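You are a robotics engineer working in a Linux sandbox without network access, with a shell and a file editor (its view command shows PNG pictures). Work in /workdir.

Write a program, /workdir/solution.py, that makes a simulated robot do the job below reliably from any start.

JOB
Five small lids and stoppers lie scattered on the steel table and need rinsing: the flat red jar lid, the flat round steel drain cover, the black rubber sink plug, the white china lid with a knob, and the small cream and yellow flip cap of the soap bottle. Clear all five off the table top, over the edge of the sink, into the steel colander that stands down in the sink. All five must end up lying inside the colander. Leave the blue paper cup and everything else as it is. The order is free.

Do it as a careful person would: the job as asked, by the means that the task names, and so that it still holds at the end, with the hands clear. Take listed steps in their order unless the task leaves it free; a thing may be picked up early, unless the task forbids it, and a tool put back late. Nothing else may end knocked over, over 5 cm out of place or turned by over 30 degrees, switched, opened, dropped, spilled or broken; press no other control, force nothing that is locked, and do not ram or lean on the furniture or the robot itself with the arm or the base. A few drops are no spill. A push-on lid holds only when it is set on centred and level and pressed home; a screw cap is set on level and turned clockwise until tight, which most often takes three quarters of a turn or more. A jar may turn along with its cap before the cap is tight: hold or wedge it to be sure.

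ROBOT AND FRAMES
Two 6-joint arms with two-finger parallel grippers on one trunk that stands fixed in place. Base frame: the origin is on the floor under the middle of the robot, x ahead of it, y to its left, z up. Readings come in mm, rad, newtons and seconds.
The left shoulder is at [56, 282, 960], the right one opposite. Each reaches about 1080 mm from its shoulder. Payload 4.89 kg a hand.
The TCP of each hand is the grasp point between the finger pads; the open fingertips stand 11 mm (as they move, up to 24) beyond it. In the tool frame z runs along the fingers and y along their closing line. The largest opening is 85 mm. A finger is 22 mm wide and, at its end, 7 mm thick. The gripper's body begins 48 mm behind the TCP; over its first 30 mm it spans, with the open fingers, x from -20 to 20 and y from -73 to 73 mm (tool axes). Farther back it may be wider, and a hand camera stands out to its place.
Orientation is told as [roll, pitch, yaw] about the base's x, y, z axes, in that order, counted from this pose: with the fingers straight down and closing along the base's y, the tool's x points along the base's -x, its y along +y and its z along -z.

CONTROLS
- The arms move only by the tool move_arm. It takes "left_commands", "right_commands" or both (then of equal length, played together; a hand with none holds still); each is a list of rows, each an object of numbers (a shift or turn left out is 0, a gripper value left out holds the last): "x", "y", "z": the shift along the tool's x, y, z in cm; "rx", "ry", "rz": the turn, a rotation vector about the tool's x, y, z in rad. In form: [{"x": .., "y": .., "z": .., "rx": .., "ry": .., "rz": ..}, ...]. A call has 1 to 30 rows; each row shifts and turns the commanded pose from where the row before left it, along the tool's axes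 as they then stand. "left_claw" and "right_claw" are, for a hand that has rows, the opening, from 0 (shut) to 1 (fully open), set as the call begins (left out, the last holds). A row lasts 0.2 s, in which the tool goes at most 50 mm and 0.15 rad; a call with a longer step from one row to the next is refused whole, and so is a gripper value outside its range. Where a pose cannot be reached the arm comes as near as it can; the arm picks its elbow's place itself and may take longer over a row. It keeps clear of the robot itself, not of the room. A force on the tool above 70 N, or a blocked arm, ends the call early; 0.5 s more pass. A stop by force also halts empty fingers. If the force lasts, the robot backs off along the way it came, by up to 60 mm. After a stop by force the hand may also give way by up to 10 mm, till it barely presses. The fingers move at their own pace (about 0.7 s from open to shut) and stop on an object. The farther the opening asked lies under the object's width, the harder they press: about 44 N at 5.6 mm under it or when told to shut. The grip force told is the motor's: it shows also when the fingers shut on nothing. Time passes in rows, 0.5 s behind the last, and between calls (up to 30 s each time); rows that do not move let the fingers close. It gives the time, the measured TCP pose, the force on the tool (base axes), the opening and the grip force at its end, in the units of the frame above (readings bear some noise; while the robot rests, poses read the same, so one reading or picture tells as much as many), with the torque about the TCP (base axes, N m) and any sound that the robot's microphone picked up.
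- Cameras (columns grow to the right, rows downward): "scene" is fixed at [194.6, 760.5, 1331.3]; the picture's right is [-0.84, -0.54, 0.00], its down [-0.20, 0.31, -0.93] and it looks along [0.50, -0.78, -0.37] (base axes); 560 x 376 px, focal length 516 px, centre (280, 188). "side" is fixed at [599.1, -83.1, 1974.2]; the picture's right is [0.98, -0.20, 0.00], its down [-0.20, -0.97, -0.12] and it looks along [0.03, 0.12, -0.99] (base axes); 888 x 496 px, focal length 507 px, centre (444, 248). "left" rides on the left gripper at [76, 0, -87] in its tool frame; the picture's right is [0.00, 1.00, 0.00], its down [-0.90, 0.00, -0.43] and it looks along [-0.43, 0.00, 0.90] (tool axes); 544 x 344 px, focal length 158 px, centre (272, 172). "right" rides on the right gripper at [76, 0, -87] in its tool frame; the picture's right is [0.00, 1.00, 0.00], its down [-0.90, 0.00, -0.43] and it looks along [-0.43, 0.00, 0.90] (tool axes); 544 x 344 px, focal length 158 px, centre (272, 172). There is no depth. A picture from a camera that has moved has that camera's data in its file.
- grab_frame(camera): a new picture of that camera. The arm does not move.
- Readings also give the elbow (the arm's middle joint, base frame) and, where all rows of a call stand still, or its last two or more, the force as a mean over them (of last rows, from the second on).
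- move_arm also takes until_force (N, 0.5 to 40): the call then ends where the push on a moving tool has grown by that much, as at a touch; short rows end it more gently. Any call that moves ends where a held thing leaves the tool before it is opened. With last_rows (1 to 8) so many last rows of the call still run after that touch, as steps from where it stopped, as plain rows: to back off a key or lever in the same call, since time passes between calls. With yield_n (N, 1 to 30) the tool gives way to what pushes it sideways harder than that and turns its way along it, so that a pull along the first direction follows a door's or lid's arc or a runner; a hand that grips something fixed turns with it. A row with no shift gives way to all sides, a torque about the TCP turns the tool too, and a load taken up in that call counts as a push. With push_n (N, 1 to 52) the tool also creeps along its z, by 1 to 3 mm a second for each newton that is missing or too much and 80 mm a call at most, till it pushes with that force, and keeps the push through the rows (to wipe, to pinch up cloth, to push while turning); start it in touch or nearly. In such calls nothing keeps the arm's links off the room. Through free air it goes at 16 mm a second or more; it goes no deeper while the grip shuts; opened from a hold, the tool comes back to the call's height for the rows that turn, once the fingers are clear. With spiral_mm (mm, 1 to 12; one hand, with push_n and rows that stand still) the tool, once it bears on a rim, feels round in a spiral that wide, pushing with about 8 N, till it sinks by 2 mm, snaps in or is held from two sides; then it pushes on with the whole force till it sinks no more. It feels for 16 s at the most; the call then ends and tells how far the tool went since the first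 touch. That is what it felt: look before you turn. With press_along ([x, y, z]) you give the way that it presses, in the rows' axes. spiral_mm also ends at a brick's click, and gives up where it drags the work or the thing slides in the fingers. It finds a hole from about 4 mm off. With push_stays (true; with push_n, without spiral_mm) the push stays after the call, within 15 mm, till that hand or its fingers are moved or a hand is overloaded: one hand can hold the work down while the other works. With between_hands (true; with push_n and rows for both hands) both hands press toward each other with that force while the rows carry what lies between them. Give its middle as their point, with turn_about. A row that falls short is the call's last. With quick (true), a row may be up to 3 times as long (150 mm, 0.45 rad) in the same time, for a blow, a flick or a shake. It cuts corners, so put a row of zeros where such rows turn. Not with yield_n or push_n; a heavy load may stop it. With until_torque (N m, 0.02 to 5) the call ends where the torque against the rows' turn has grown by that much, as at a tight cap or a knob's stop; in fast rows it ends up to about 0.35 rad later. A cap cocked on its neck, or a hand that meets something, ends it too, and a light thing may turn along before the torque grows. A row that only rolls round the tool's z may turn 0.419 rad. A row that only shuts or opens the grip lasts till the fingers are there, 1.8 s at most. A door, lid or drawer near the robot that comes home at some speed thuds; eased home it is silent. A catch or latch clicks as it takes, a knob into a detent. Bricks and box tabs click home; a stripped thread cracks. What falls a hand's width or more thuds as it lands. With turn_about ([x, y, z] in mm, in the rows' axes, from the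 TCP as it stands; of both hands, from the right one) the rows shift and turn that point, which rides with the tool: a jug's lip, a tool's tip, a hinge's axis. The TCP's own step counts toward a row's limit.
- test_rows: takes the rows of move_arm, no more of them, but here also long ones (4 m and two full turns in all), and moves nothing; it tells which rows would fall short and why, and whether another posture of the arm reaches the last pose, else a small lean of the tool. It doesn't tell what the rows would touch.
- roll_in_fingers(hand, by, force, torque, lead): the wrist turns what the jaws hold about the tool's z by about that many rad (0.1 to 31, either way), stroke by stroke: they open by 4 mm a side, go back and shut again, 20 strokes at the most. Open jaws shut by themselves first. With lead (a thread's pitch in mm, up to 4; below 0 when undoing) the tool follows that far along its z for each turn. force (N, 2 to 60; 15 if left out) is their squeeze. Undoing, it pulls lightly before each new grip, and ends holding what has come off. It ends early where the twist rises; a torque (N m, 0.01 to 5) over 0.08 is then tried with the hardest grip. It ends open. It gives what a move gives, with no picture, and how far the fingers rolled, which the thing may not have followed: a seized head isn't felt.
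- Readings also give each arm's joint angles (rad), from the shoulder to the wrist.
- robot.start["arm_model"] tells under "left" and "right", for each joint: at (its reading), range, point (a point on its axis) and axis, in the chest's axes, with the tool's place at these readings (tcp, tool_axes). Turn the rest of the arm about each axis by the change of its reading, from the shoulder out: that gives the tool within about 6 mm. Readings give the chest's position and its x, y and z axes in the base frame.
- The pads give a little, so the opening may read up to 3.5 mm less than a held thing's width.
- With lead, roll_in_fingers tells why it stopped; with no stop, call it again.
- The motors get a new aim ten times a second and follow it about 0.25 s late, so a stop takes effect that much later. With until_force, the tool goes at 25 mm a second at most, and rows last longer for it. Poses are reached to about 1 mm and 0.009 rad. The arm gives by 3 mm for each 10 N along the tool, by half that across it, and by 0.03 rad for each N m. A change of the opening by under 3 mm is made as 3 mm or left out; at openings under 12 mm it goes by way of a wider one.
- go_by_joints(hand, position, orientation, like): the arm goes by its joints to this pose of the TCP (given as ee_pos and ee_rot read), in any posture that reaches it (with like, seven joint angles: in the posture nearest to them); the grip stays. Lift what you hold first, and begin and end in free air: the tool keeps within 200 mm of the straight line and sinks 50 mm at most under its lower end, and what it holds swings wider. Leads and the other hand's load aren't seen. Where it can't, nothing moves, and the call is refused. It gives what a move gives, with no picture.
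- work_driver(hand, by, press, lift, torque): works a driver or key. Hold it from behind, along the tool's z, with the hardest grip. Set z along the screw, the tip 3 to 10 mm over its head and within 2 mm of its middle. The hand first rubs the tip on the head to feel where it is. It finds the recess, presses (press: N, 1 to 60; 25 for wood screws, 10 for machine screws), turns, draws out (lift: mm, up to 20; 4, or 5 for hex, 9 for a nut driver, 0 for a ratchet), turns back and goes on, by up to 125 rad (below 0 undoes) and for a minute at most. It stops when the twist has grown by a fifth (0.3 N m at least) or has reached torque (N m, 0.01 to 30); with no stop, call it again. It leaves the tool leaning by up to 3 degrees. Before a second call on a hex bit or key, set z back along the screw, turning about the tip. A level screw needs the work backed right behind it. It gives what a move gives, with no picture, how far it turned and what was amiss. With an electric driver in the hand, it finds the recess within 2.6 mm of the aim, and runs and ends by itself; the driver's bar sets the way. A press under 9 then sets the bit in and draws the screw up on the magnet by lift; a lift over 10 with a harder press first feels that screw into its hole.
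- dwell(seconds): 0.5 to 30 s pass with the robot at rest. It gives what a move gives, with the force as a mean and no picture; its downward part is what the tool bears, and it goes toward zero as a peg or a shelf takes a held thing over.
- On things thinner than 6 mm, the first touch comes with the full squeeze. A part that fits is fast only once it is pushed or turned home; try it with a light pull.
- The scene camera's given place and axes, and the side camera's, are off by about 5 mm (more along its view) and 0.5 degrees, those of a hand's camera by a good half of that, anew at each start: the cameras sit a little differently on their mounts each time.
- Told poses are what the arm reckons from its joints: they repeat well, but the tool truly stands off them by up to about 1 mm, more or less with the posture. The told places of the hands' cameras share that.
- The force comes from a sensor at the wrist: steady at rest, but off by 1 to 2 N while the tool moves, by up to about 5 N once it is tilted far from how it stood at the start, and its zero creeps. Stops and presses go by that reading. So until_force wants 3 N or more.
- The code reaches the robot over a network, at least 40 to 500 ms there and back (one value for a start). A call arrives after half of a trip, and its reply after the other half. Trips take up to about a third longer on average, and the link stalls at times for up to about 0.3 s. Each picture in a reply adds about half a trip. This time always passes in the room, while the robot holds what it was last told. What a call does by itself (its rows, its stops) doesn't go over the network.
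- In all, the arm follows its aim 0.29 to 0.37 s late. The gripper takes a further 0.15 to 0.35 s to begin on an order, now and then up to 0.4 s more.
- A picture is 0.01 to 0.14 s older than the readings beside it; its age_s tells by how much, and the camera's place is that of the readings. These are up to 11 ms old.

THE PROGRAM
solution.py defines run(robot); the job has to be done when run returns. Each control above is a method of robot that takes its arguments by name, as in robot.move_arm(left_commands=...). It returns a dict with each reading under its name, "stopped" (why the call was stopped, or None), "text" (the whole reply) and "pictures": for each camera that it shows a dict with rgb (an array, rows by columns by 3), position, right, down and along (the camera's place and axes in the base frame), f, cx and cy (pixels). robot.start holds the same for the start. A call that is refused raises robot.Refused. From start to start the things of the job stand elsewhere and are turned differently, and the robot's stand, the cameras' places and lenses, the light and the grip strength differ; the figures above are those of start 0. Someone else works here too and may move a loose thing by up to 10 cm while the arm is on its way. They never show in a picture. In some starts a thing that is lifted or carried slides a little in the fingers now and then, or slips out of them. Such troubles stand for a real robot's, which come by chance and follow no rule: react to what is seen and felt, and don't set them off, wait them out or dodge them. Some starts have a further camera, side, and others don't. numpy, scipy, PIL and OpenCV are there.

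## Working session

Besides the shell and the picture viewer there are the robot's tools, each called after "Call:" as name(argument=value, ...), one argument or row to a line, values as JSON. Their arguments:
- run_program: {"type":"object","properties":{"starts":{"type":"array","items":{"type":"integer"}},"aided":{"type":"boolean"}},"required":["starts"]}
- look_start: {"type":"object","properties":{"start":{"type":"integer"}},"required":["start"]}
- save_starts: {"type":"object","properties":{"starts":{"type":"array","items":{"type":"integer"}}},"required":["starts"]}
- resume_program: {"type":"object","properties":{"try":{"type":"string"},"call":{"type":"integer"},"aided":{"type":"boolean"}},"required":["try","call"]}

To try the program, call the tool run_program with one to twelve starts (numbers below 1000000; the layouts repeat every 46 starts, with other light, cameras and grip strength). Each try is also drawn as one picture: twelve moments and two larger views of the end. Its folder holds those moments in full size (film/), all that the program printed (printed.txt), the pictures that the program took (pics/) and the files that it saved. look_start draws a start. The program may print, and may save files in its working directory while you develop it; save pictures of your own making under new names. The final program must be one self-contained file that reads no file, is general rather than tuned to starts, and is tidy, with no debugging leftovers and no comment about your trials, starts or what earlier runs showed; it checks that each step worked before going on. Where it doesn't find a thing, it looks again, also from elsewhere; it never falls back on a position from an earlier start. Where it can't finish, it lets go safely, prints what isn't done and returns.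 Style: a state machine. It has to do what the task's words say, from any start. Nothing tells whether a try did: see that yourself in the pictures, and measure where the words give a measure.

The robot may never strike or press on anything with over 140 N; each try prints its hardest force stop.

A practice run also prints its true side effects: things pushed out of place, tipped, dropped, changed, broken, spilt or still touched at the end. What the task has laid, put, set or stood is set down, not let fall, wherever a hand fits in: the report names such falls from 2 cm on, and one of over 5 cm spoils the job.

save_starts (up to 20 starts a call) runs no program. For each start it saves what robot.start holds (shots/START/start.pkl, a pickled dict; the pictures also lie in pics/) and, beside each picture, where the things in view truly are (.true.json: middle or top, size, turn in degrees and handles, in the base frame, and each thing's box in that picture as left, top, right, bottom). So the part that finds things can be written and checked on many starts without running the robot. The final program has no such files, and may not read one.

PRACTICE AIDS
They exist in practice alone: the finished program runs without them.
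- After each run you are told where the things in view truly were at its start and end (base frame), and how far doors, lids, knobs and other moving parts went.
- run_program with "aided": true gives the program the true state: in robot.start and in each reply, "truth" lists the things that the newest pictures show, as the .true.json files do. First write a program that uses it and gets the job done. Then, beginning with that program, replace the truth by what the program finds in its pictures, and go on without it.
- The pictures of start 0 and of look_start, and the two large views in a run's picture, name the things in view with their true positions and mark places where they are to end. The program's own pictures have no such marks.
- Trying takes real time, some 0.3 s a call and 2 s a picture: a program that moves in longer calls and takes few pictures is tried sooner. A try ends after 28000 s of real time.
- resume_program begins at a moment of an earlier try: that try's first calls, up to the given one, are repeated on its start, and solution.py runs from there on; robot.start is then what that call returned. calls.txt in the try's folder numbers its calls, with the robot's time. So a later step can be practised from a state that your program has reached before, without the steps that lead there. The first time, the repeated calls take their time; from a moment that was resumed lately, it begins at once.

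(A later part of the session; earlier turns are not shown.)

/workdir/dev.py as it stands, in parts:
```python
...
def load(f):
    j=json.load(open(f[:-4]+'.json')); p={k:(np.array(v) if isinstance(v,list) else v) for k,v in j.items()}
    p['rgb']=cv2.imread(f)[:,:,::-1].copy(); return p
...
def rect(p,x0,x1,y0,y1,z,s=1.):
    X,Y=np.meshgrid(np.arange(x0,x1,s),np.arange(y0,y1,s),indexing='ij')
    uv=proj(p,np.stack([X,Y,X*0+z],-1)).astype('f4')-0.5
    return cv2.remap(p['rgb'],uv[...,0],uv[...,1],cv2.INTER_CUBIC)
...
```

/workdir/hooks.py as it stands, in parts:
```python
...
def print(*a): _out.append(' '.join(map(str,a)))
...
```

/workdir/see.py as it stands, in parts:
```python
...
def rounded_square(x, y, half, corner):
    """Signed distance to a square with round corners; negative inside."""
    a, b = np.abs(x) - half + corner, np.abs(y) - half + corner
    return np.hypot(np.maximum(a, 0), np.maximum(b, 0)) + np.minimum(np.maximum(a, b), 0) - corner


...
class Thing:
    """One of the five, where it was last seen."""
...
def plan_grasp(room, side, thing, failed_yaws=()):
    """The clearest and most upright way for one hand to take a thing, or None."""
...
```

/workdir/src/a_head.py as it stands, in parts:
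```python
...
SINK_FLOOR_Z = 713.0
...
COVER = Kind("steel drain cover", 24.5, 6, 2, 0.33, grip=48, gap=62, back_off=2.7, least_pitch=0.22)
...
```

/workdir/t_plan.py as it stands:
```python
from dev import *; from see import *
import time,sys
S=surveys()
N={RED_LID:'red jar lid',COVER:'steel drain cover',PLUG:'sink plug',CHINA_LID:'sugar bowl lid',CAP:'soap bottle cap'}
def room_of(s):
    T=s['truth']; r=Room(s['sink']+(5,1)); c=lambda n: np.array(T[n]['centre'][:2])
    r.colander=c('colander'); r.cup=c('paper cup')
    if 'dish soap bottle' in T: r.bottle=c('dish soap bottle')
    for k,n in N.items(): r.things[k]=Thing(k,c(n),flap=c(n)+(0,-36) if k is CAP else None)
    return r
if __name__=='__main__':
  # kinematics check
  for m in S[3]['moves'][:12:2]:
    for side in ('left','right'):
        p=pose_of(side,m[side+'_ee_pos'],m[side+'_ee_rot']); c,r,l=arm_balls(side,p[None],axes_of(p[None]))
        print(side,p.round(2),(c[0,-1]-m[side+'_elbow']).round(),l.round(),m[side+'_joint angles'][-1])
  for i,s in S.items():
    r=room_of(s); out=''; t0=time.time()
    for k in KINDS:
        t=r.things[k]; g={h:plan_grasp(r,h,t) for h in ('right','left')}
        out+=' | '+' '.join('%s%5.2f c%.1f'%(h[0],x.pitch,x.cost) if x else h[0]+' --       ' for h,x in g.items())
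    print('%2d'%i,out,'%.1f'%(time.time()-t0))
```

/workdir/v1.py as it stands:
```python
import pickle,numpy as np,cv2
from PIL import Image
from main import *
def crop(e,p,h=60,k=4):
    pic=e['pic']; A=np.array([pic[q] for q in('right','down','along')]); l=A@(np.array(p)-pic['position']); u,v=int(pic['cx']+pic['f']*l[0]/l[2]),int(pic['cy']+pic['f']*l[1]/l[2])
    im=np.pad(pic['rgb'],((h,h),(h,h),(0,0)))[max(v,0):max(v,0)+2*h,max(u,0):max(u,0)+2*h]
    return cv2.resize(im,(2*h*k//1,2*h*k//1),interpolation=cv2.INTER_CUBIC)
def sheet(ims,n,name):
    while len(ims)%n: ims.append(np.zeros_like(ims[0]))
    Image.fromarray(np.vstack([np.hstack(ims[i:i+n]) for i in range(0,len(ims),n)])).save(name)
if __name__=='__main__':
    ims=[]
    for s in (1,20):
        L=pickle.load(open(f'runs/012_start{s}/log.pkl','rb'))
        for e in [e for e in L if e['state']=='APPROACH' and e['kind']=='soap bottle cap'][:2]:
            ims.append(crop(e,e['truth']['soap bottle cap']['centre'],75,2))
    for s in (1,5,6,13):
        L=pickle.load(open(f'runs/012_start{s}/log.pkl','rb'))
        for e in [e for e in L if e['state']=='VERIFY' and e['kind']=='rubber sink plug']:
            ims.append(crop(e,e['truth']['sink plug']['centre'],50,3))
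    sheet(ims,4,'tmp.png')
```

Call:
run_program(
  starts=[59,71,121,64,21,24],
  aided=true,
)

```text
start 59: the program ran to its end; ended at 179 s after 91 calls; force stops 1, the hardest at 70 N; side effects: none; picture: runs/014_start59/film.png
truly, at the start (base frame, mm): sink plug middle [772.0, 125.0, 918.0], turned 77.0 degrees; colander middle [880.0, -317.0, 775.0], turned 161.0 degrees; sugar bowl lid middle [671.0, 171.0, 922.0], turned -93.0 degrees; soap bottle cap middle [859.0, 50.0, 918.0], turned -90.0 degrees; red jar lid middle [599.0, 80.0, 907.0], turned -90.0 degrees; steel drain cover middle [922.0, 152.0, 907.0], turned 169.0 degrees; dish soap bottle middle [599.0, -335.0, 1029.0], turned 123.0 degrees; paper cup middle [799.0, 380.0, 947.0], turned -90.0 degrees; soap bottle flip lid middle [859.0, 14.0, 927.0], turned to 152.0 degrees (shut 0.0, open 165.0)
truly, at the end (base frame, mm): sink plug middle [772.0, 125.0, 918.0], turned 77.0 degrees; colander middle [880.0, -317.0, 775.0], turned 161.0 degrees; sugar bowl lid middle [671.0, 171.0, 922.0], turned -93.0 degrees; soap bottle cap middle [859.0, 50.0, 918.0], turned -90.0 degrees; red jar lid middle [716.0, -166.0, 716.0], turned -140.0 degrees; steel drain cover middle [922.0, 152.0, 907.0], turned 169.0 degrees; dish soap bottle middle [599.0, -335.0, 1029.0], turned 123.0 degrees; paper cup middle [799.0, 380.0, 947.0], turned -90.0 degrees; can opener crank middle [403.0, 943.0, 1017.0], turned to 0.0 degrees (shut 0.0, open 360.0)
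truly, parts that move: soap bottle flip lid turns from 0 (shut) to 165 (open) degrees: 152 at the start, 152 to 152 on the way, 152 at the end; can opener crank turns from 0 (shut) to 360 (open) degrees: 0 at the start, 0 to 0 on the way, 0 at the end; tap spout turns from 0 (shut) to 140 (open) degrees: 0 at the start, 0 to 0 on the way, 0 at the end; tap lever turns from 0 (shut) to 42 (open) degrees: 0 at the start, 0 to 0 on the way, 0 at the end; tap temperature knob turns from 0 (shut) to 90 (open) degrees: -0 at the start, -0 to -0 on the way, -0 at the end

start 71: the program ran to its end; ended at 542 s after 301 calls; force stops 0; side effects: none; picture: runs/014_start71/film.png
truly, at the start (base frame, mm): sink plug middle [759.0, 212.0, 918.0], turned -158.0 degrees; colander middle [820.0, -266.0, 775.0], turned 47.0 degrees; sugar bowl lid middle [609.0, 418.0, 922.0], turned 95.0 degrees; soap bottle cap middle [845.0, 50.0, 918.0], turned -90.0 degrees; red jar lid middle [585.0, 80.0, 907.0], turned -90.0 degrees; steel drain cover middle [921.0, 90.0, 907.0], turned 86.0 degrees; paper cup middle [785.0, 380.0, 947.0], turned -90.0 degrees; dish soap bottle middle [548.0, -415.0, 1029.0], turned 170.0 degrees; soap bottle flip lid middle [845.0, 14.0, 927.0], turned to 152.0 degrees (shut 0.0, open 165.0); tap spout middle [982.0, -314.0, 1200.0], turned to 0.0 degrees (shut 0.0, open 140.0)
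truly, at the end (base frame, mm): sink plug middle [814.0, -234.0, 754.0], turned -83.0 degrees; colander middle [820.0, -266.0, 775.0], turned 47.0 degrees; sugar bowl lid middle [809.0, -290.0, 759.0], turned 88.0 degrees; soap bottle cap middle [857.0, -313.0, 758.0], turned 86.0 degrees; red jar lid middle [727.0, -223.0, 716.0], turned -62.0 degrees; steel drain cover middle [732.0, -228.0, 723.0], turned -94.0 degrees; dish soap bottle middle [548.0, -415.0, 1029.0], turned 170.0 degrees; paper cup middle [785.0, 380.0, 947.0], turned -90.0 degrees; can opener crank middle [353.0, 943.0, 1017.0], turned to 0.0 degrees (shut 0.0, open 360.0)
truly, parts that move: soap bottle flip lid turns from 0 (shut) to 165 (open) degrees: 152 at the start, 152 to 152.5 on the way, 152.5 at the end; tap spout turns from 0 (shut) to 140 (open) degrees: 0 at the start, 0 to 0 on the way, 0 at the end; can opener crank turns from 0 (shut) to 360 (open) degrees: 0 at the start, 0 to 0 on the way, 0 at the end; tap lever turns from 0 (shut) to 42 (open) degrees: 0 at the start, 0 to 0 on the way, 0 at the end; tap temperature knob turns from 0 (shut) to 90 (open) degrees: -0 at the start, -0 to -0 on the way, -0 at the end

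start 121: the program ran to its end; ended at 650 s after 334 calls; force stops 0; side effects: none; picture: runs/014_start121/film.png
truly, at the start (base frame, mm): sink plug middle [941.0, 141.0, 918.0], turned -150.0 degrees; colander middle [908.0, -316.0, 775.0], turned 99.0 degrees; sugar bowl lid middle [698.0, 412.0, 922.0], turned -97.0 degrees; soap bottle cap middle [858.0, 50.0, 918.0], turned -90.0 degrees; red jar lid middle [598.0, 80.0, 907.0], turned -90.0 degrees; steel drain cover middle [727.0, -8.0, 907.0], turned 24.0 degrees; dish soap bottle middle [591.0, -414.0, 1029.0], turned 81.0 degrees; paper cup middle [798.0, 380.0, 947.0], turned -90.0 degrees
truly, at the end (base frame, mm): sink plug middle [901.0, -351.0, 754.0], turned 59.0 degrees; colander middle [910.0, -319.0, 775.0], turned 100.0 degrees; sugar bowl lid middle [937.0, -311.0, 760.0], turned 138.0 degrees; soap bottle cap middle [962.0, -359.0, 772.0], turned 154.0 degrees; red jar lid middle [754.0, -296.0, 716.0], turned 37.0 degrees; steel drain cover middle [802.0, -331.0, 716.0], turned 86.0 degrees; dish soap bottle middle [591.0, -414.0, 1029.0], turned 81.0 degrees; paper cup middle [798.0, 380.0, 947.0], turned -90.0 degrees; can opener crank middle [403.0, 943.0, 1017.0], turned to 0.0 degrees (shut 0.0, open 360.0)
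truly, parts that move: can opener crank turns from 0 (shut) to 360 (open) degrees: 0 at the start, 0 to 0 on the way, 0 at the end; soap bottle flip lid turns from 0 (shut) to 165 (open) degrees: 152 at the start, 152 to 152.3 on the way, 152.3 at the end; tap spout turns from 0 (shut) to 140 (open) degrees: 0 at the start, 0 to 0 on the way, 0 at the end; tap lever turns from 0 (shut) to 42 (open) degrees: 0 at the start, 0 to 0 on the way, 0 at the end; tap temperature knob turns from 0 (shut) to 90 (open) degrees: -0 at the start, -0 to -0 on the way, -0 at the end

start 64: the program ran to its end; ended at 545 s after 274 calls; force stops 0; side effects: none; picture: runs/014_start64/film.png
truly, at the start (base frame, mm): sink plug middle [630.0, 234.0, 918.0], turned 19.0 degrees; colander middle [778.0, -315.0, 775.0], turned 12.0 degrees; sugar bowl lid middle [519.0, 393.0, 922.0], turned -144.0 degrees; soap bottle cap middle [739.0, 50.0, 918.0], turned -90.0 degrees; red jar lid middle [479.0, 80.0, 907.0], turned -90.0 degrees; steel drain cover middle [477.0, -23.0, 907.0], turned 143.0 degrees; soap bottle flip lid middle [739.0, 14.0, 927.0], turned to 152.0 degrees (shut 0.0, open 165.0); paper cup middle [679.0, 380.0, 947.0], turned -90.0 degrees; dish soap bottle middle [510.0, -482.0, 1029.0], turned -143.0 degrees; tap spout middle [932.0, -314.0, 1200.0], turned to 0.0 degrees (shut 0.0, open 140.0)
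truly, at the end (base frame, mm): sink plug middle [781.0, -281.0, 752.0], turned 77.0 degrees; colander middle [781.0, -311.0, 775.0], turned 10.0 degrees; sugar bowl lid middle [802.0, -334.0, 762.0], turned 131.0 degrees; soap bottle cap middle [744.0, -304.0, 747.0], turned 122.0 degrees; red jar lid middle [632.0, -194.0, 716.0], turned -168.0 degrees; steel drain cover middle [681.0, -207.0, 716.0], turned 94.0 degrees; dish soap bottle middle [510.0, -482.0, 1029.0], turned -143.0 degrees; paper cup middle [679.0, 380.0, 947.0], turned -90.0 degrees
truly, parts that move: soap bottle flip lid turns from 0 (shut) to 165 (open) degrees: 152 at the start, 152 to 165 on the way, 165 at the end; tap spout turns from 0 (shut) to 140 (open) degrees: 0 at the start, 0 to 0 on the way, 0 at the end; tap lever turns from 0 (shut) to 42 (open) degrees: 0 at the start, 0 to 0 on the way, 0 at the end; tap temperature knob turns from 0 (shut) to 90 (open) degrees: -0 at the start, -0 to -0 on the way, -0 at the end

start 21: the program ran to its end; ended at 606 s after 345 calls; force stops 0; side effects: none; picture: runs/014_start21/film.png
truly, at the start (base frame, mm): sink plug middle [1019.0, 264.0, 918.0], turned 130.0 degrees; colander middle [851.0, -199.0, 775.0], turned 119.0 degrees; sugar bowl lid middle [618.0, 411.0, 922.0], turned 161.0 degrees; soap bottle cap middle [921.0, 100.0, 918.0], turned -90.0 degrees; red jar lid middle [661.0, 130.0, 907.0], turned -90.0 degrees; steel drain cover middle [780.0, 326.0, 907.0], turned 57.0 degrees
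truly, at the end (base frame, mm): sink plug middle [820.0, -207.0, 753.0], turned 84.0 degrees; colander middle [851.0, -199.0, 775.0], turned 119.0 degrees; sugar bowl lid middle [876.0, -175.0, 762.0], turned 96.0 degrees; soap bottle cap middle [861.0, -225.0, 757.0], turned -43.0 degrees; red jar lid middle [785.0, -121.0, 716.0], turned -123.0 degrees; steel drain cover middle [721.0, -107.0, 716.0], turned -115.0 degrees; dish soap bottle middle [765.0, -502.0, 1029.0], turned 172.0 degrees; paper cup middle [861.0, 430.0, 947.0], turned -90.0 degrees
truly, parts that move: tap spout turns from 0 (shut) to 140 (open) degrees: 0 at the start, 0 to 0 on the way, 0 at the end; soap bottle flip lid turns from 0 (shut) to 165 (open) degrees: 152 at the start, 133.3 to 152.3 on the way, 133.3 at the end; tap lever turns from 0 (shut) to 42 (open) degrees: 0 at the start, 0 to 0 on the way, 0 at the end; tap temperature knob turns from 0 (shut) to 90 (open) degrees: -0 at the start, -0 to -0 on the way, -0 at the end

start 24: the program ran to its end; ended at 414 s after 257 calls; force stops 0; side effects: none; picture: runs/014_start24/film.png
truly, at the start (base frame, mm): sink plug middle [566.0, -22.0, 918.0], turned 102.0 degrees; colander middle [782.0, -329.0, 775.0], turned 102.0 degrees; sugar bowl lid middle [518.0, 284.0, 922.0], turned -166.0 degrees; soap bottle cap middle [774.0, 50.0, 918.0], turned -90.0 degrees; red jar lid middle [514.0, 80.0, 907.0], turned -90.0 degrees; steel drain cover middle [730.0, -40.0, 907.0], turned -39.0 degrees; paper cup middle [714.0, 380.0, 947.0], turned -90.0 degrees; dish soap bottle middle [726.0, -546.0, 1029.0], turned -53.0 degrees; tap spout middle [932.0, -314.0, 1200.0], turned to 0.0 degrees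 (shut 0.0, open 140.0); soap bottle flip lid middle [774.0, 14.0, 927.0], turned to 152.0 degrees (shut 0.0, open 165.0); tap lever middle [947.0, -305.0, 1003.0], turned to 0.0 degrees (shut 0.0, open 42.0); tap temperature knob middle [958.0, -353.0, 1003.0], turned to -0.0 degrees (shut 0.0, open 90.0)
truly, at the end (base frame, mm): sink plug middle [752.0, -314.0, 754.0], turned 69.0 degrees; colander middle [782.0, -329.0, 775.0], turned 102.0 degrees; sugar bowl lid middle [808.0, -325.0, 759.0], turned 136.0 degrees; soap bottle cap middle [802.0, -170.0, 724.0], turned 4.0 degrees; red jar lid middle [651.0, -204.0, 716.0], turned -78.0 degrees; steel drain cover middle [730.0, -169.0, 716.0], turned -79.0 degrees; paper cup middle [714.0, 380.0, 947.0], turned -90.0 degrees; dish soap bottle middle [726.0, -546.0, 1029.0], turned -53.0 degrees
truly, parts that move: tap spout turns from 0 (shut) to 140 (open) degrees: 0 at the start, 0 to 0 on the way, 0 at the end; soap bottle flip lid turns from 0 (shut) to 165 (open) degrees: 152 at the start, 152 to 152.3 on the way, 152.3 at the end; tap lever turns from 0 (shut) to 42 (open) degrees: 0 at the start, 0 to 0 on the way, 0 at the end; tap temperature knob turns from 0 (shut) to 90 (open) degrees: -0 at the start, -0 to -0 on the way, -0 at the end
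```

```bash
cd /workdir; sed -n '5,32p' runs/014_start59/trace.txt | cut -c1-165; echo; for s in 71 121 64 21 24; do echo == $s; grep "RECOVER  \|Trouble\|STOP" runs/014_start$s/trace.txt | cut -c1-125; done
```

```text
 26  50s APPROACH     [597  80]e[-2  0] -> GRASP
 29  61s GRASP        w 53.3 true [596.0, 79.0, 941.0] tilt 0 -> CARRY
   DROP red jar lid gap [ 730.2  -118.5   976.1    -0.15    0.02   -0.04] [-115.74  164.22] [ 34.21 -31.03]
The red jar lid has slipped out of the fingers.
 35  69s CARRY        col [ 879 -314]e[-1  3] floor [ 903.15 -340.67  760.39   -0.9     0.05    0.02] -> RECOVER
 39  90s RECOVER      red jar lid in - out [ 716 -164]e[0 2] z 716.0 tilt 0 -> CHOOSE
 54  90s CHOOSE       red jar lid left pitch 0.07 yaw -2.87 -> APPROACH
Trouble in APPROACH: a move did not reach its end.
 54 110s APPROACH     [ 716 -164]e[0 2] -> CHOOSE
 60 110s CHOOSE       red jar lid left pitch 0.07 yaw -2.87 -> APPROACH
Trouble in APPROACH: a move did not reach its end.
 60 118s APPROACH     [ 716 -164]e[0 2] -> CHOOSE
 64 118s CHOOSE       red jar lid left pitch -0.00 yaw -2.57 -> APPROACH
Trouble in APPROACH: a move did not reach its end.
 64 128s APPROACH     [ 716 -164]e[0 2] -> CHOOSE
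 68 128s CHOOSE       red jar lid left pitch 0.07 yaw -2.87 -> APPROACH
Trouble in APPROACH: a move did not reach its end.
 68 135s APPROACH     [ 716 -164]e[0 2] -> CHOOSE
 72 135s CHOOSE       red jar lid left pitch -0.00 yaw -2.57 -> APPROACH
   STOP 75 stopped in row 8 (left hand): the force on the tool passed its limit at 70 N (the readings are from after the stop); the commanded pose is now the measure
Trouble in APPROACH: a move did not reach its end.
 72 146s APPROACH     [ 716 -164]e[0 2] -> CHOOSE
 76 146s CHOOSE       red jar lid left pitch 0.07 yaw -2.87 -> APPROACH
Trouble in APPROACH: a move did not reach its end.
 76 154s APPROACH     [ 716 -164]e[0 2] -> CHOOSE
 80 154s CHOOSE       red jar lid left pitch -0.00 yaw -2.57 -> APPROACH
Trouble in APPROACH: a move did not reach its end.
 80 162s APPROACH     [ 716 -164]e[0 2] -> CHOOSE

== 71
 38  82s RECOVER      red jar lid in - out - z 716.0 tilt 180 -> CHOOSE
 82 161s RECOVER      steel drain cover in - out - z 723.0 tilt 180 -> CHOOSE
110 196s RECOVER      rubber sink plug in - out [748 166]e[0 0] z 918.0 tilt 0 -> CHOOSE
149 266s RECOVER      china lid in - out [613 376]e[0 1] z 922.0 tilt 0 -> CHOOSE
202 362s RECOVER      soap bottle cap in - out [934 -40]e[1 0] z 924.0 tilt 34 -> CHOOSE
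== 121
 39  91s RECOVER      red jar lid in - out - z 716.0 tilt 180 -> CHOOSE
 65 137s RECOVER      steel drain cover in - out [ 752 -217]e[-50 114] z 716.0 tilt 0 -> CHOOSE
 94 177s RECOVER      rubber sink plug in - out [899 139]e[-1  4] z 918.0 tilt 0 -> CHOOSE
150 293s RECOVER      china lid in - out [693 374]e[-2  2] z 922.0 tilt 0 -> CHOOSE
   STOP 205 stopped in row 7 (right hand): the held thing left the tool; the commanded pose is now the measured one
206 423s RECOVER      steel drain cover in [ 877 -301]e[75 30] out [ 761 -297]e[-41  34] z 716.0 tilt 0 -> CHOOSE
235 463s RECOVER      soap bottle cap in - out [944 -45]e[5 2] z 924.0 tilt 34 -> CHOOSE
== 64
 39  94s RECOVER      red jar lid in - out - z 716.0 tilt 180 -> CHOOSE
 66 141s RECOVER      steel drain cover in - out [ 636 -197]e[-45  10] z 716.0 tilt 180 -> CHOOSE
 94 180s RECOVER      rubber sink plug in - out [644 194]e[ 3 -1] z 918.0 tilt 0 -> CHOOSE
132 257s RECOVER      china lid in - out [527 347]e[3 0] z 922.0 tilt 0 -> CHOOSE
   STOP 147 stopped in row 4 (right hand): the held thing left the tool; the commanded pose is now the measured one
148 285s RECOVER      china lid in - out [525 344]e[2 0] z 922.0 tilt 0 -> CHOOSE
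187 362s RECOVER      soap bottle cap in - out [704  14]e[1 1] z 916.0 tilt 135 -> CHOOSE
== 21
 36  78s RECOVER      red jar lid in - out - z 716.0 tilt 180 -> CHOOSE
 89 158s RECOVER      rubber sink plug in - out [986 225]e[-1 -4] z 918.0 tilt 0 -> CHOOSE
143 252s RECOVER      china lid in - out [623 365]e[ 0 -2] z 922.0 tilt 0 -> CHOOSE
198 353s RECOVER      soap bottle cap in - out [876 114]e[0 0] z 924.0 tilt 35 -> CHOOSE
278 505s RECOVER      steel drain cover in [ 813 -212]e[  92 -105] out - z 716.0 tilt 180 -> CHOOSE
== 24
 37  72s RECOVER      red jar lid in - out [ 652 -206]e[ 1 -2] z 716.0 tilt 0 -> CHOOSE
 74 121s RECOVER      steel drain cover in - out [ 728 -171]e[-2 -2] z 716.0 tilt 0 -> CHOOSE
118 186s RECOVER      china lid in - out [535 246]e[1 0] z 922.0 tilt 0 -> CHOOSE
158 262s RECOVER      soap bottle cap in - out - z 724.0 tilt 20 -> CHOOSE
```

```bash
cd /workdir && cat > v4.py <<'EOF'
from v1 import *; import dev
ims=[]
for s in (71,121,64,21,24):
    L=pickle.load(open(f'runs/014_start{s}/log.pkl','rb'))
    R=[e for e in L if e['state']=='RECOVER' and e['kind']=='steel drain cover']
    R=R[-4:] if s!=121 else R[3:7]
    for e in R[:2]:
        p={q:(np.array(v) if isinstance(v,list) else v) for q,v in e['pic'].items()}; k=e['sink']
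        im=dev.rect(p,k[0]-200,k[0]+200,k[1]-200,k[1]+200,715,1.6).copy()
        for n,c in (('red jar lid',(255,0,0)),('steel drain cover',(0,255,0))):
            q=(np.array(e['truth'][n]['centre'][:2])-k+200)/1.6; cv2.circle(im,(int(q[1]),int(q[0])),1,c,2)
        ims.append(im[:250,:250])
ov=[]
for s in (59,71,121,64):
    L=pickle.load(open(f'runs/014_start{s}/log.pkl','rb'))
    for e in L:
        if e['state']=='PINPOINT_BOTTLE':
            p={q:(np.array(v) if isinstance(v,list) else v) for q,v in e['pic'].items()}; k=e['truth']['dish soap bottle']['centre']
            im=dev.rect(p,k[0]-100,k[0]+100,k[1]-100,k[1]+100,915,.8).copy(); cv2.circle(im,(125,125),1,(255,0,0),2); ov.append(im[:250,:250])
sheet(ims+ov,5,'tmp.png')
EOF
python3 v4.py; cat > t_sink.py <<'EOF'
from t_plan import *
rng=np.random.default_rng(0); ok=n=0
for i,s in S.items():
    r=room_of(s); r.things={}; row=''
    for rep in range(5):
        while True:
            p=rng.uniform((-165,-20),(100,165))
            if np.linalg.norm(p+r.sink-r.colander)>105 and rounded_square(*p,200,60)<-35: break
        g=plan_grasp(r,'right',Thing(COVER,p+r.sink,SINK_FLOOR_Z)); n+=1; ok+=g is not None
print(ok,n)
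EOF
python3 t_sink.py
```

```text
1 150
```

View /workdir/tmp.png

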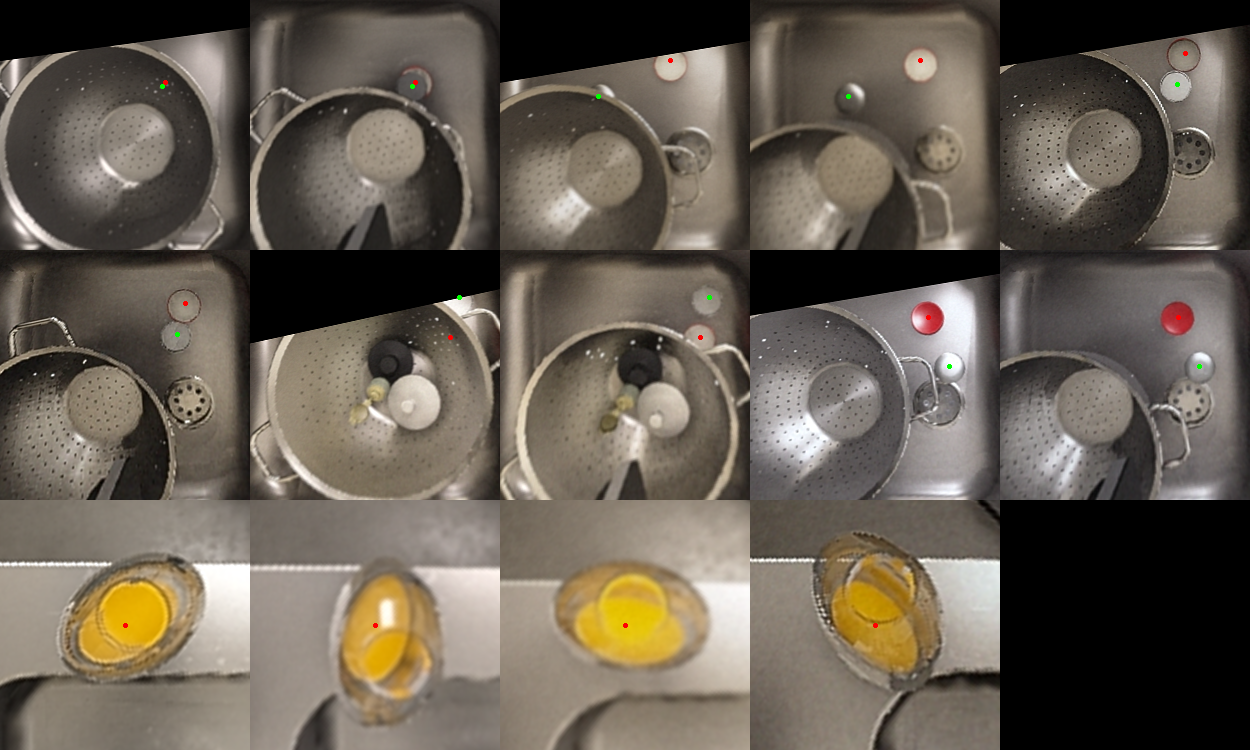

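```bash
cd /workdir && ls && cat build.sh && wc -l src/*.py hooks.py && cat src/a_head.py
```

```text
build.sh
data.py
dev.py
exp_base.py
grid.py
hooks.py
main.py
mont.py
per.py
pics
rep.py
runs
see.py
shots
solution.py
src
start0
summ.py
t_all.py
t_bot.py
t_bot2.py
t_cap.py
t_cap2.py
t_col.py
t_disc.py
t_in.py
t_oth.py
t_plan.py
t_plan2.py
t_sd.py
t_sink.py
t_v.py
tmp
tmp.png
v1.py
v2.py
v3.py
v4.py
#!/bin/bash
cd /workdir; cat src/a_head.py src/b_see.py src/c_plan.py src/d_job.py > main.py; cp main.py see.py
if [ "$1" = final ]; then cp main.py solution.py; else cat main.py hooks.py > solution.py; fi
python3 -c "import solution" && wc -l solution.py
   61 src/a_head.py
  254 src/b_see.py
  459 src/c_plan.py
  451 src/d_job.py
   58 hooks.py
 1283 total
"""Clear five lids and stoppers off the table into the colander in the sink.

The hand cameras find the sink, the colander, the things and what stands in the way. The right
hand sets each thing down in the colander by touch; what it cannot reach, the left hand brings
nearer first. Lengths are in mm and angles in rad, in the base frame unless said otherwise.
"""
from contextlib import suppress
from dataclasses import dataclass
from enum import Enum, auto
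from functools import partial

import cv2
import numpy as np
from scipy.ndimage import distance_transform_edt, maximum_filter
from scipy.spatial.transform import Rotation

# ---------------------------------------------------------------- furniture and things

TABLE_Z = 904.0
SINK_FLOOR_Z = 713.0
SINK_HALF, SINK_CORNER = 200.0, 60.0
RIM_Z, RIM_EDGES = 837.0, (111.0, 117.5)
BOWL_RADII = (0, 52, 66, 76, 86, 100, 112)
BOWL_HEIGHTS = (734.5, 734.5, 744, 756, 767, 797, 838)

# Places from the middle of the sink. A post is (x, y, radius, top). The fittings are the tap,
# the overflow tube, the sponge, the brush and the column that stands beyond the table's end.
TABLE_LOW, TABLE_HIGH = np.array([-305.0, -316.0]), np.array([335.0, 860.0])
SPONGE = np.array([167.0, -237.0])
FITTINGS = np.array([(269, -66, 32, 1200), (282, -6, 45, 1045), (225, -66, 32, 1030),
                     (195, -55, 32, 1030), (167, -237, 60, 940), (245, 790, 45, 950),
                     (-190, -435, 100, 2000), (-115, -435, 100, 2000), (-40, -435, 100, 2000)])
SPOUT_FOOT, SPOUT_OUTLET = np.array([269.0, -66.0]), np.array([87.0, 22.0])
BOTTLE_STEPS = ((52, 1005), (43, 1030), (35, 1055), (31, 1115), (15, 1158))  # radius, top
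ENTRY_Z = 930.0  # height of the TCP for the last look at the colander


@dataclass(frozen=True)
class Kind:
    """A thing's build and how it is taken. Heights count from what it lies on."""
    name: str
    radius: float
    height: float
    outline: float          # height of the outline that a camera sees
    least_score: float      # for a sighting to count
    grip: float             # width between the pads
    gap: float              # opening on the way down
    back_off: float         # rise between the fingertips' touch and shutting
    touch: float = 0        # height of that touch: the table, or the shoulder round a knob
    slack: float = 5        # how far the width in the grip may differ
    least_pitch: float = 0  # a thin rim holds only between leaning fingers


RED_LID = Kind("red jar lid", 26.5, 7, 3, 0.5, grip=53, gap=67, back_off=3.5)
COVER = Kind("steel drain cover", 24.5, 6, 2, 0.33, grip=48, gap=62, back_off=2.7, least_pitch=0.22)
PLUG = Kind("rubber sink plug", 34, 29, 7, 0.55, grip=24, gap=44, back_off=4, touch=10)
CHINA_LID = Kind("china lid", 39, 36, 9, 0.42, grip=19.5, gap=38, back_off=5.5, touch=15)
CAP = Kind("soap bottle cap", 15, 29, 20, 0.4, grip=29, gap=48, back_off=6, slack=10)
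KINDS = (RED_LID, COVER, PLUG, CHINA_LID, CAP)
FLAP_REACH, FLAP_HEIGHT = 36.0, 28.0  # the middle of the cap's open flip lid
```

```bash
cd /workdir && cat src/b_see.py
```

```text
# ---------------------------------------------------------------- seeing

# Left half of what the hand hides in its own camera's picture: wide open, and with a load.
OPEN_HAND = ((0, 344), (30, 340), (105, 255), (149, 245), (180, 224), (203, 194), (214, 195),
             (220, 219), (198, 267), (206, 296), (238, 280), (272, 282), (272, 344))
LADEN_HAND = ((0, 344), (40, 340), (135, 262), (200, 228), (226, 192), (238, 160), (272, 152),
              (272, 344))


class Grid:
    """Places on a level plane."""

    def __init__(self, low, high, cell):
        self.cell = cell
        self.x, self.y = np.meshgrid(np.arange(low[0], high[0], cell),
                                     np.arange(low[1], high[1], cell), indexing="ij")

    @classmethod
    def around(cls, place, half, cell):
        return cls(place - half, place + half, cell)

    def distance(self, place):
        return np.hypot(self.x - place[0], self.y - place[1])

    def peak(self, score):
        """The best place, finer than a cell, and its score."""
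        i, j = np.unravel_index(np.argmax(score), score.shape)
        near = np.s_[max(i - 2, 0):i + 3, max(j - 2, 0):j + 3]
        weight = np.maximum(score[near] - score[i, j] + 0.06, 0)
        place = [np.average(axis[near], weights=weight) for axis in (self.x, self.y)]
        return np.array(place), float(score[i, j])


class View:
    """A hand camera's picture as log colours and edge strengths."""

    def __init__(self, picture, laden=False):
        self.picture = picture
        self.position = np.array(picture["position"], float)
        self.axes = np.array([picture[key] for key in ("right", "down", "along")], float)
        self.colour = np.log(cv2.GaussianBlur(picture["rgb"].astype("f4"), (0, 0), 0.7) + 20)
        hand = np.zeros(self.colour.shape[:2], "u1")
        cv2.fillPoly(hand, [np.int32(LADEN_HAND if laden else OPEN_HAND)], 1)
        self.free = 1 - cv2.dilate(hand | hand[:, ::-1], np.ones((11, 11), "u1")).astype("f4")
        self.free[[0, 1, -2, -1]] = self.free[:, [0, 1, -2, -1]] = 0
        levels = edge_levels(self.colour)
        power = sum((cv2.Sobel(levels, -1, *order, scale=1 / 8) ** 2).sum(2)
                    for order in ((0, 1), (1, 0)))
        noise = max(9 * np.percentile(power[self.free > 0], 35), 1e-4)
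        self.edge = (power / (power + noise)).astype("f4")


class Plane:
    """A view laid flat onto a grid at one height, with the patterns sought in it."""

    def __init__(self, view, grid, z):
        self.cell = grid.cell
        rays = np.dstack([grid.x, grid.y, np.full_like(grid.x, z)]) - view.position
        local = rays @ view.axes.T
        depth = np.maximum(local[..., 2], 1)
        focal = view.picture["f"]
        u, v = (np.clip(view.picture[key] - 0.5 + focal * local[..., i] / depth, -9, 9999)
                .astype("f4") for i, key in enumerate(("cx", "cy")))
        self.free, self.colour, edge = (cv2.remap(image, u, v, cv2.INTER_LINEAR)
                                        for image in (view.free, view.colour, view.edge))
        self.edge = edge * self.free
        above = max(view.position[2] - z, 1)
        self.worth = (np.minimum(focal ** 2 * above / depth ** 3, 1)
                      * above / np.linalg.norm(rays, axis=2))
        levels = edge_levels(self.colour)
        self.slope = cv2.Sobel(levels, -1, 0, 1), cv2.Sobel(levels, -1, 1, 0)

    def stencil(self, reach):
        count = int(reach / self.cell) + 4
        return np.mgrid[-count:count + 1, -count:count + 1] * float(self.cell)

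    def band(self, distance):
        weight = np.exp(-0.5 * (distance / (0.8 * self.cell)) ** 2)
        return weight / weight.sum()

    def outline(self, half, corner):
        """How much of a rounded square's outline (or a circle's) has an edge along it, and
        how much of it is in view."""
        gx, gy = self.slope
        even, odd = (gx * gx - gy * gy).sum(2), (2 * gx * gy).sum(2)
        scale = self.edge / (np.hypot(even, odd) + 1e-9)
        distance = rounded_square(*self.stencil(half), half, corner)
        turn = 2 * np.arctan2(*np.gradient(distance)[::-1])
        band = self.band(distance)
        seen = correlate(self.free, band)
        match = (correlate(even * scale, band * np.cos(turn))
                 + correlate(odd * scale, band * np.sin(turn)))
        return match / np.maximum(seen, 0.6), seen

    def brightening(self, radius):
        """From -1 to 1: how steadily the picture grows brighter outward across a circle."""
        gx, gy = (slope[..., 0] for slope in self.slope)
        scale = self.edge / (np.hypot(gx, gy) + 1e-9)
        x, y = self.stencil(radius)
        band, turn = self.band(np.hypot(x, y) - radius), np.arctan2(y, x)
        match = (correlate(gx * scale, band * np.cos(turn))
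                 + correlate(gy * scale, band * np.sin(turn)))
        return match / np.maximum(correlate(self.free, band), 0.6)

    def mean(self, image, inner, outer):
        """The mean of an image between two circles."""
        distance = np.hypot(*self.stencil(outer))
        ring = (distance >= inner) & (distance <= outer)
        ring = ring / ring.sum()
        return correlate(image * self.free, ring) / np.maximum(correlate(self.free, ring), 0.05)

    def seen(self, radius):
        """The share of a disc that is in view."""
        disc = np.hypot(*self.stencil(radius)) <= radius
        return correlate(self.free, disc / disc.sum())

    def tint(self, more, less):
        """How far one colour channel exceeds another, beyond the picture's colour cast."""
        excess = self.colour[..., more] - self.colour[..., less]
        seen = self.free > 0.5
        return excess - (np.median(excess[seen]) if seen.any() else 0)


def edge_levels(colour):
    return np.dstack([colour.mean(2), 0.5 * (colour[..., 0] - colour[..., 1])])


def correlate(image, kernel):
    return cv2.filter2D(image.astype("f4"), -1, kernel.astype("f4"),
                        borderType=cv2.BORDER_CONSTANT)


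def ramp(value, zero, one):
    return np.clip((value - zero) / (one - zero), 0, 1)


def rounded_square(x, y, half, corner):
    """Signed distance to a square with round corners; negative inside."""
    a, b = np.abs(x) - half + corner, np.abs(y) - half + corner
    return np.hypot(np.maximum(a, 0), np.maximum(b, 0)) + np.minimum(np.maximum(a, b), 0) - corner


def fuse(views, grid, z, match):
    """Mean of match(plane) -> (score, share in view) over views, the sharp ones counting most."""
    total = weights = 0
    for view in views:
        plane = Plane(view, grid, z)
        score, seen = match(plane)
        weight = ramp(seen, 0.4, 0.9) * plane.worth
        total, weights = total + weight * score, weights + weight
    return total / (weights + 0.01)


def match_disc(plane, kind):
    """Score for a round lid: its outline, weighed by how it stands out from the steel."""
    shape, seen = plane.outline(kind.radius, kind.radius)
    inner, outer = (0, 0.75 * kind.radius), (kind.radius + 5, kind.radius + 15)
    light, red = (plane.mean(image, *inner) - plane.mean(image, *outer)
                  for image in (plane.colour.mean(2), plane.tint(0, 1)))
    if kind is RED_LID:
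        return shape * ramp(red, 0.15, 0.4), seen
    if kind is PLUG:
        return shape * ramp(light, -0.2, -0.45) * ramp(red, 0.4, 0.2), seen
    if kind is CHINA_LID:
        shape = 0.6 * shape - 0.4 * plane.brightening(kind.radius - 1)
    else:
        shape = 0.5 * shape + 0.35 * (plane.brightening(31) - plane.brightening(21))
    return shape * ramp(light, -0.45, -0.2) * ramp(np.abs(red), 0.25, 0.1), seen


def match_yellow(plane):
    """Score for either lobe of the cap: a small yellow spot."""
    yellow = np.maximum(plane.tint(1, 2), 0)
    return 5 * (plane.mean(yellow, 0, 13) - plane.mean(yellow, 17, 27)), plane.seen(20)


def match_rim(plane):
    """Score for both edges of the colander's rim, of which half in view is enough."""
    (inner, seen), (outer, _) = (plane.outline(radius, radius) for radius in RIM_EDGES)
    return (inner + outer) / 2 / np.clip(seen / 0.6, 0.75, 1), seen + 0.3


def match_cup(plane):
    """Score for the cup's rim, with blue wall beside it."""
    shape, seen = plane.outline(34.5, 34.5)
    blue = plane.mean(ramp(plane.tint(2, 0), 0.15, 0.4), 30, 65)
    return shape * (0.6 + 0.4 * ramp(blue, 0, 0.05)), seen


def best_place(grid, score, least, allowed=True):
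    place, value = grid.peak(np.where(allowed, score, -1))
    return place if value >= least else None


def find_sink(views):
    grid = Grid((350, -750), (1250, 200), 3)
    score = fuse(views, grid, TABLE_Z, lambda plane: plane.outline(SINK_HALF, SINK_CORNER))
    return best_place(grid, score, 0.45)


def find_colander(views, sink):
    grid = Grid.around(sink, 240, 2)
    return best_place(grid, fuse(views, grid, RIM_Z, match_rim), 0.42, grid.distance(sink) < 120)


def find_bottle(views, sink):
    """The clear bottle is found by the amber soap in its foot."""
    grid = Grid(sink + TABLE_LOW - 90, sink + (420, 420), 4)
    x, y = grid.x - sink[0], grid.y - sink[1]
    table = ((x > TABLE_LOW[0]) & (y > TABLE_LOW[1])
             & ((np.abs(x - SPONGE[0]) > 70) | (np.abs(y - SPONGE[1]) > 60)))
    total = weights = 0
    for view in views:
        plane = Plane(view, grid, TABLE_Z + 7)
        amber = ramp(plane.tint(1, 2), 0.2, 0.45) * ramp(plane.tint(0, 1), -0.1, 0.05)
        share = cv2.GaussianBlur((amber * plane.free * table).astype("f4"), (0, 0), 22 / grid.cell)
        weight = ramp(plane.seen(40), 0.4, 0.9)
        total, weights = total + weight * np.sqrt(np.maximum(share, 0)), weights + weight
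    beside_sink = rounded_square(x, y, SINK_HALF, SINK_CORNER) > 20
    return best_place(grid, total / (weights + 0.5), 0.28, table & beside_sink & (y < 250))


def find_cup(views, grid):
    return best_place(grid, fuse(views, grid, TABLE_Z + 84, match_cup), 0.38)


def find_thing(views, grid, kind, base, allowed, doubt=0.0):
    """The thing of this kind among the allowed places of a grid, or None."""
    least = kind.least_score + doubt
    if kind is not CAP:
        score = fuse(views, grid, base + kind.outline, lambda plane: match_disc(plane, kind))
        place = best_place(grid, score, least, allowed)
        return None if place is None else Thing(kind, place, base)
    # The hollow flip lid looks a deeper yellow than the cap's top.
    high, low = (fuse(views, grid, base + z, match_yellow) for z in (FLAP_HEIGHT, kind.outline))
    flap = best_place(grid, high, least, allowed)
    if flap is None:
        return None
    summits = low > maximum_filter(low, int(20 / grid.cell) | 1) - 0.03
    off = np.abs(grid.distance(flap) - FLAP_REACH)
    body = best_place(grid, low - off / 80, 0.3 * least, allowed & summits & (off < 15))
    if body is None:
        return Thing(kind, flap, base, flap)
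    return Thing(kind, body, base, body + FLAP_REACH * (flap - body) / np.linalg.norm(flap - body))


def find_inside(views, colander, kind):
    """The thing of this kind in the colander, where it stands out less than on the table."""
    grid = Grid.around(colander, 140, 1.5)
    doubt = -0.35 if kind is PLUG else -0.05
    inside = grid.distance(colander) < 95
    found = (find_thing(views, grid, kind, BOWL_HEIGHTS[0] + z, inside, doubt) for z in (6, 22))
    return next(filter(None, found), None)
```

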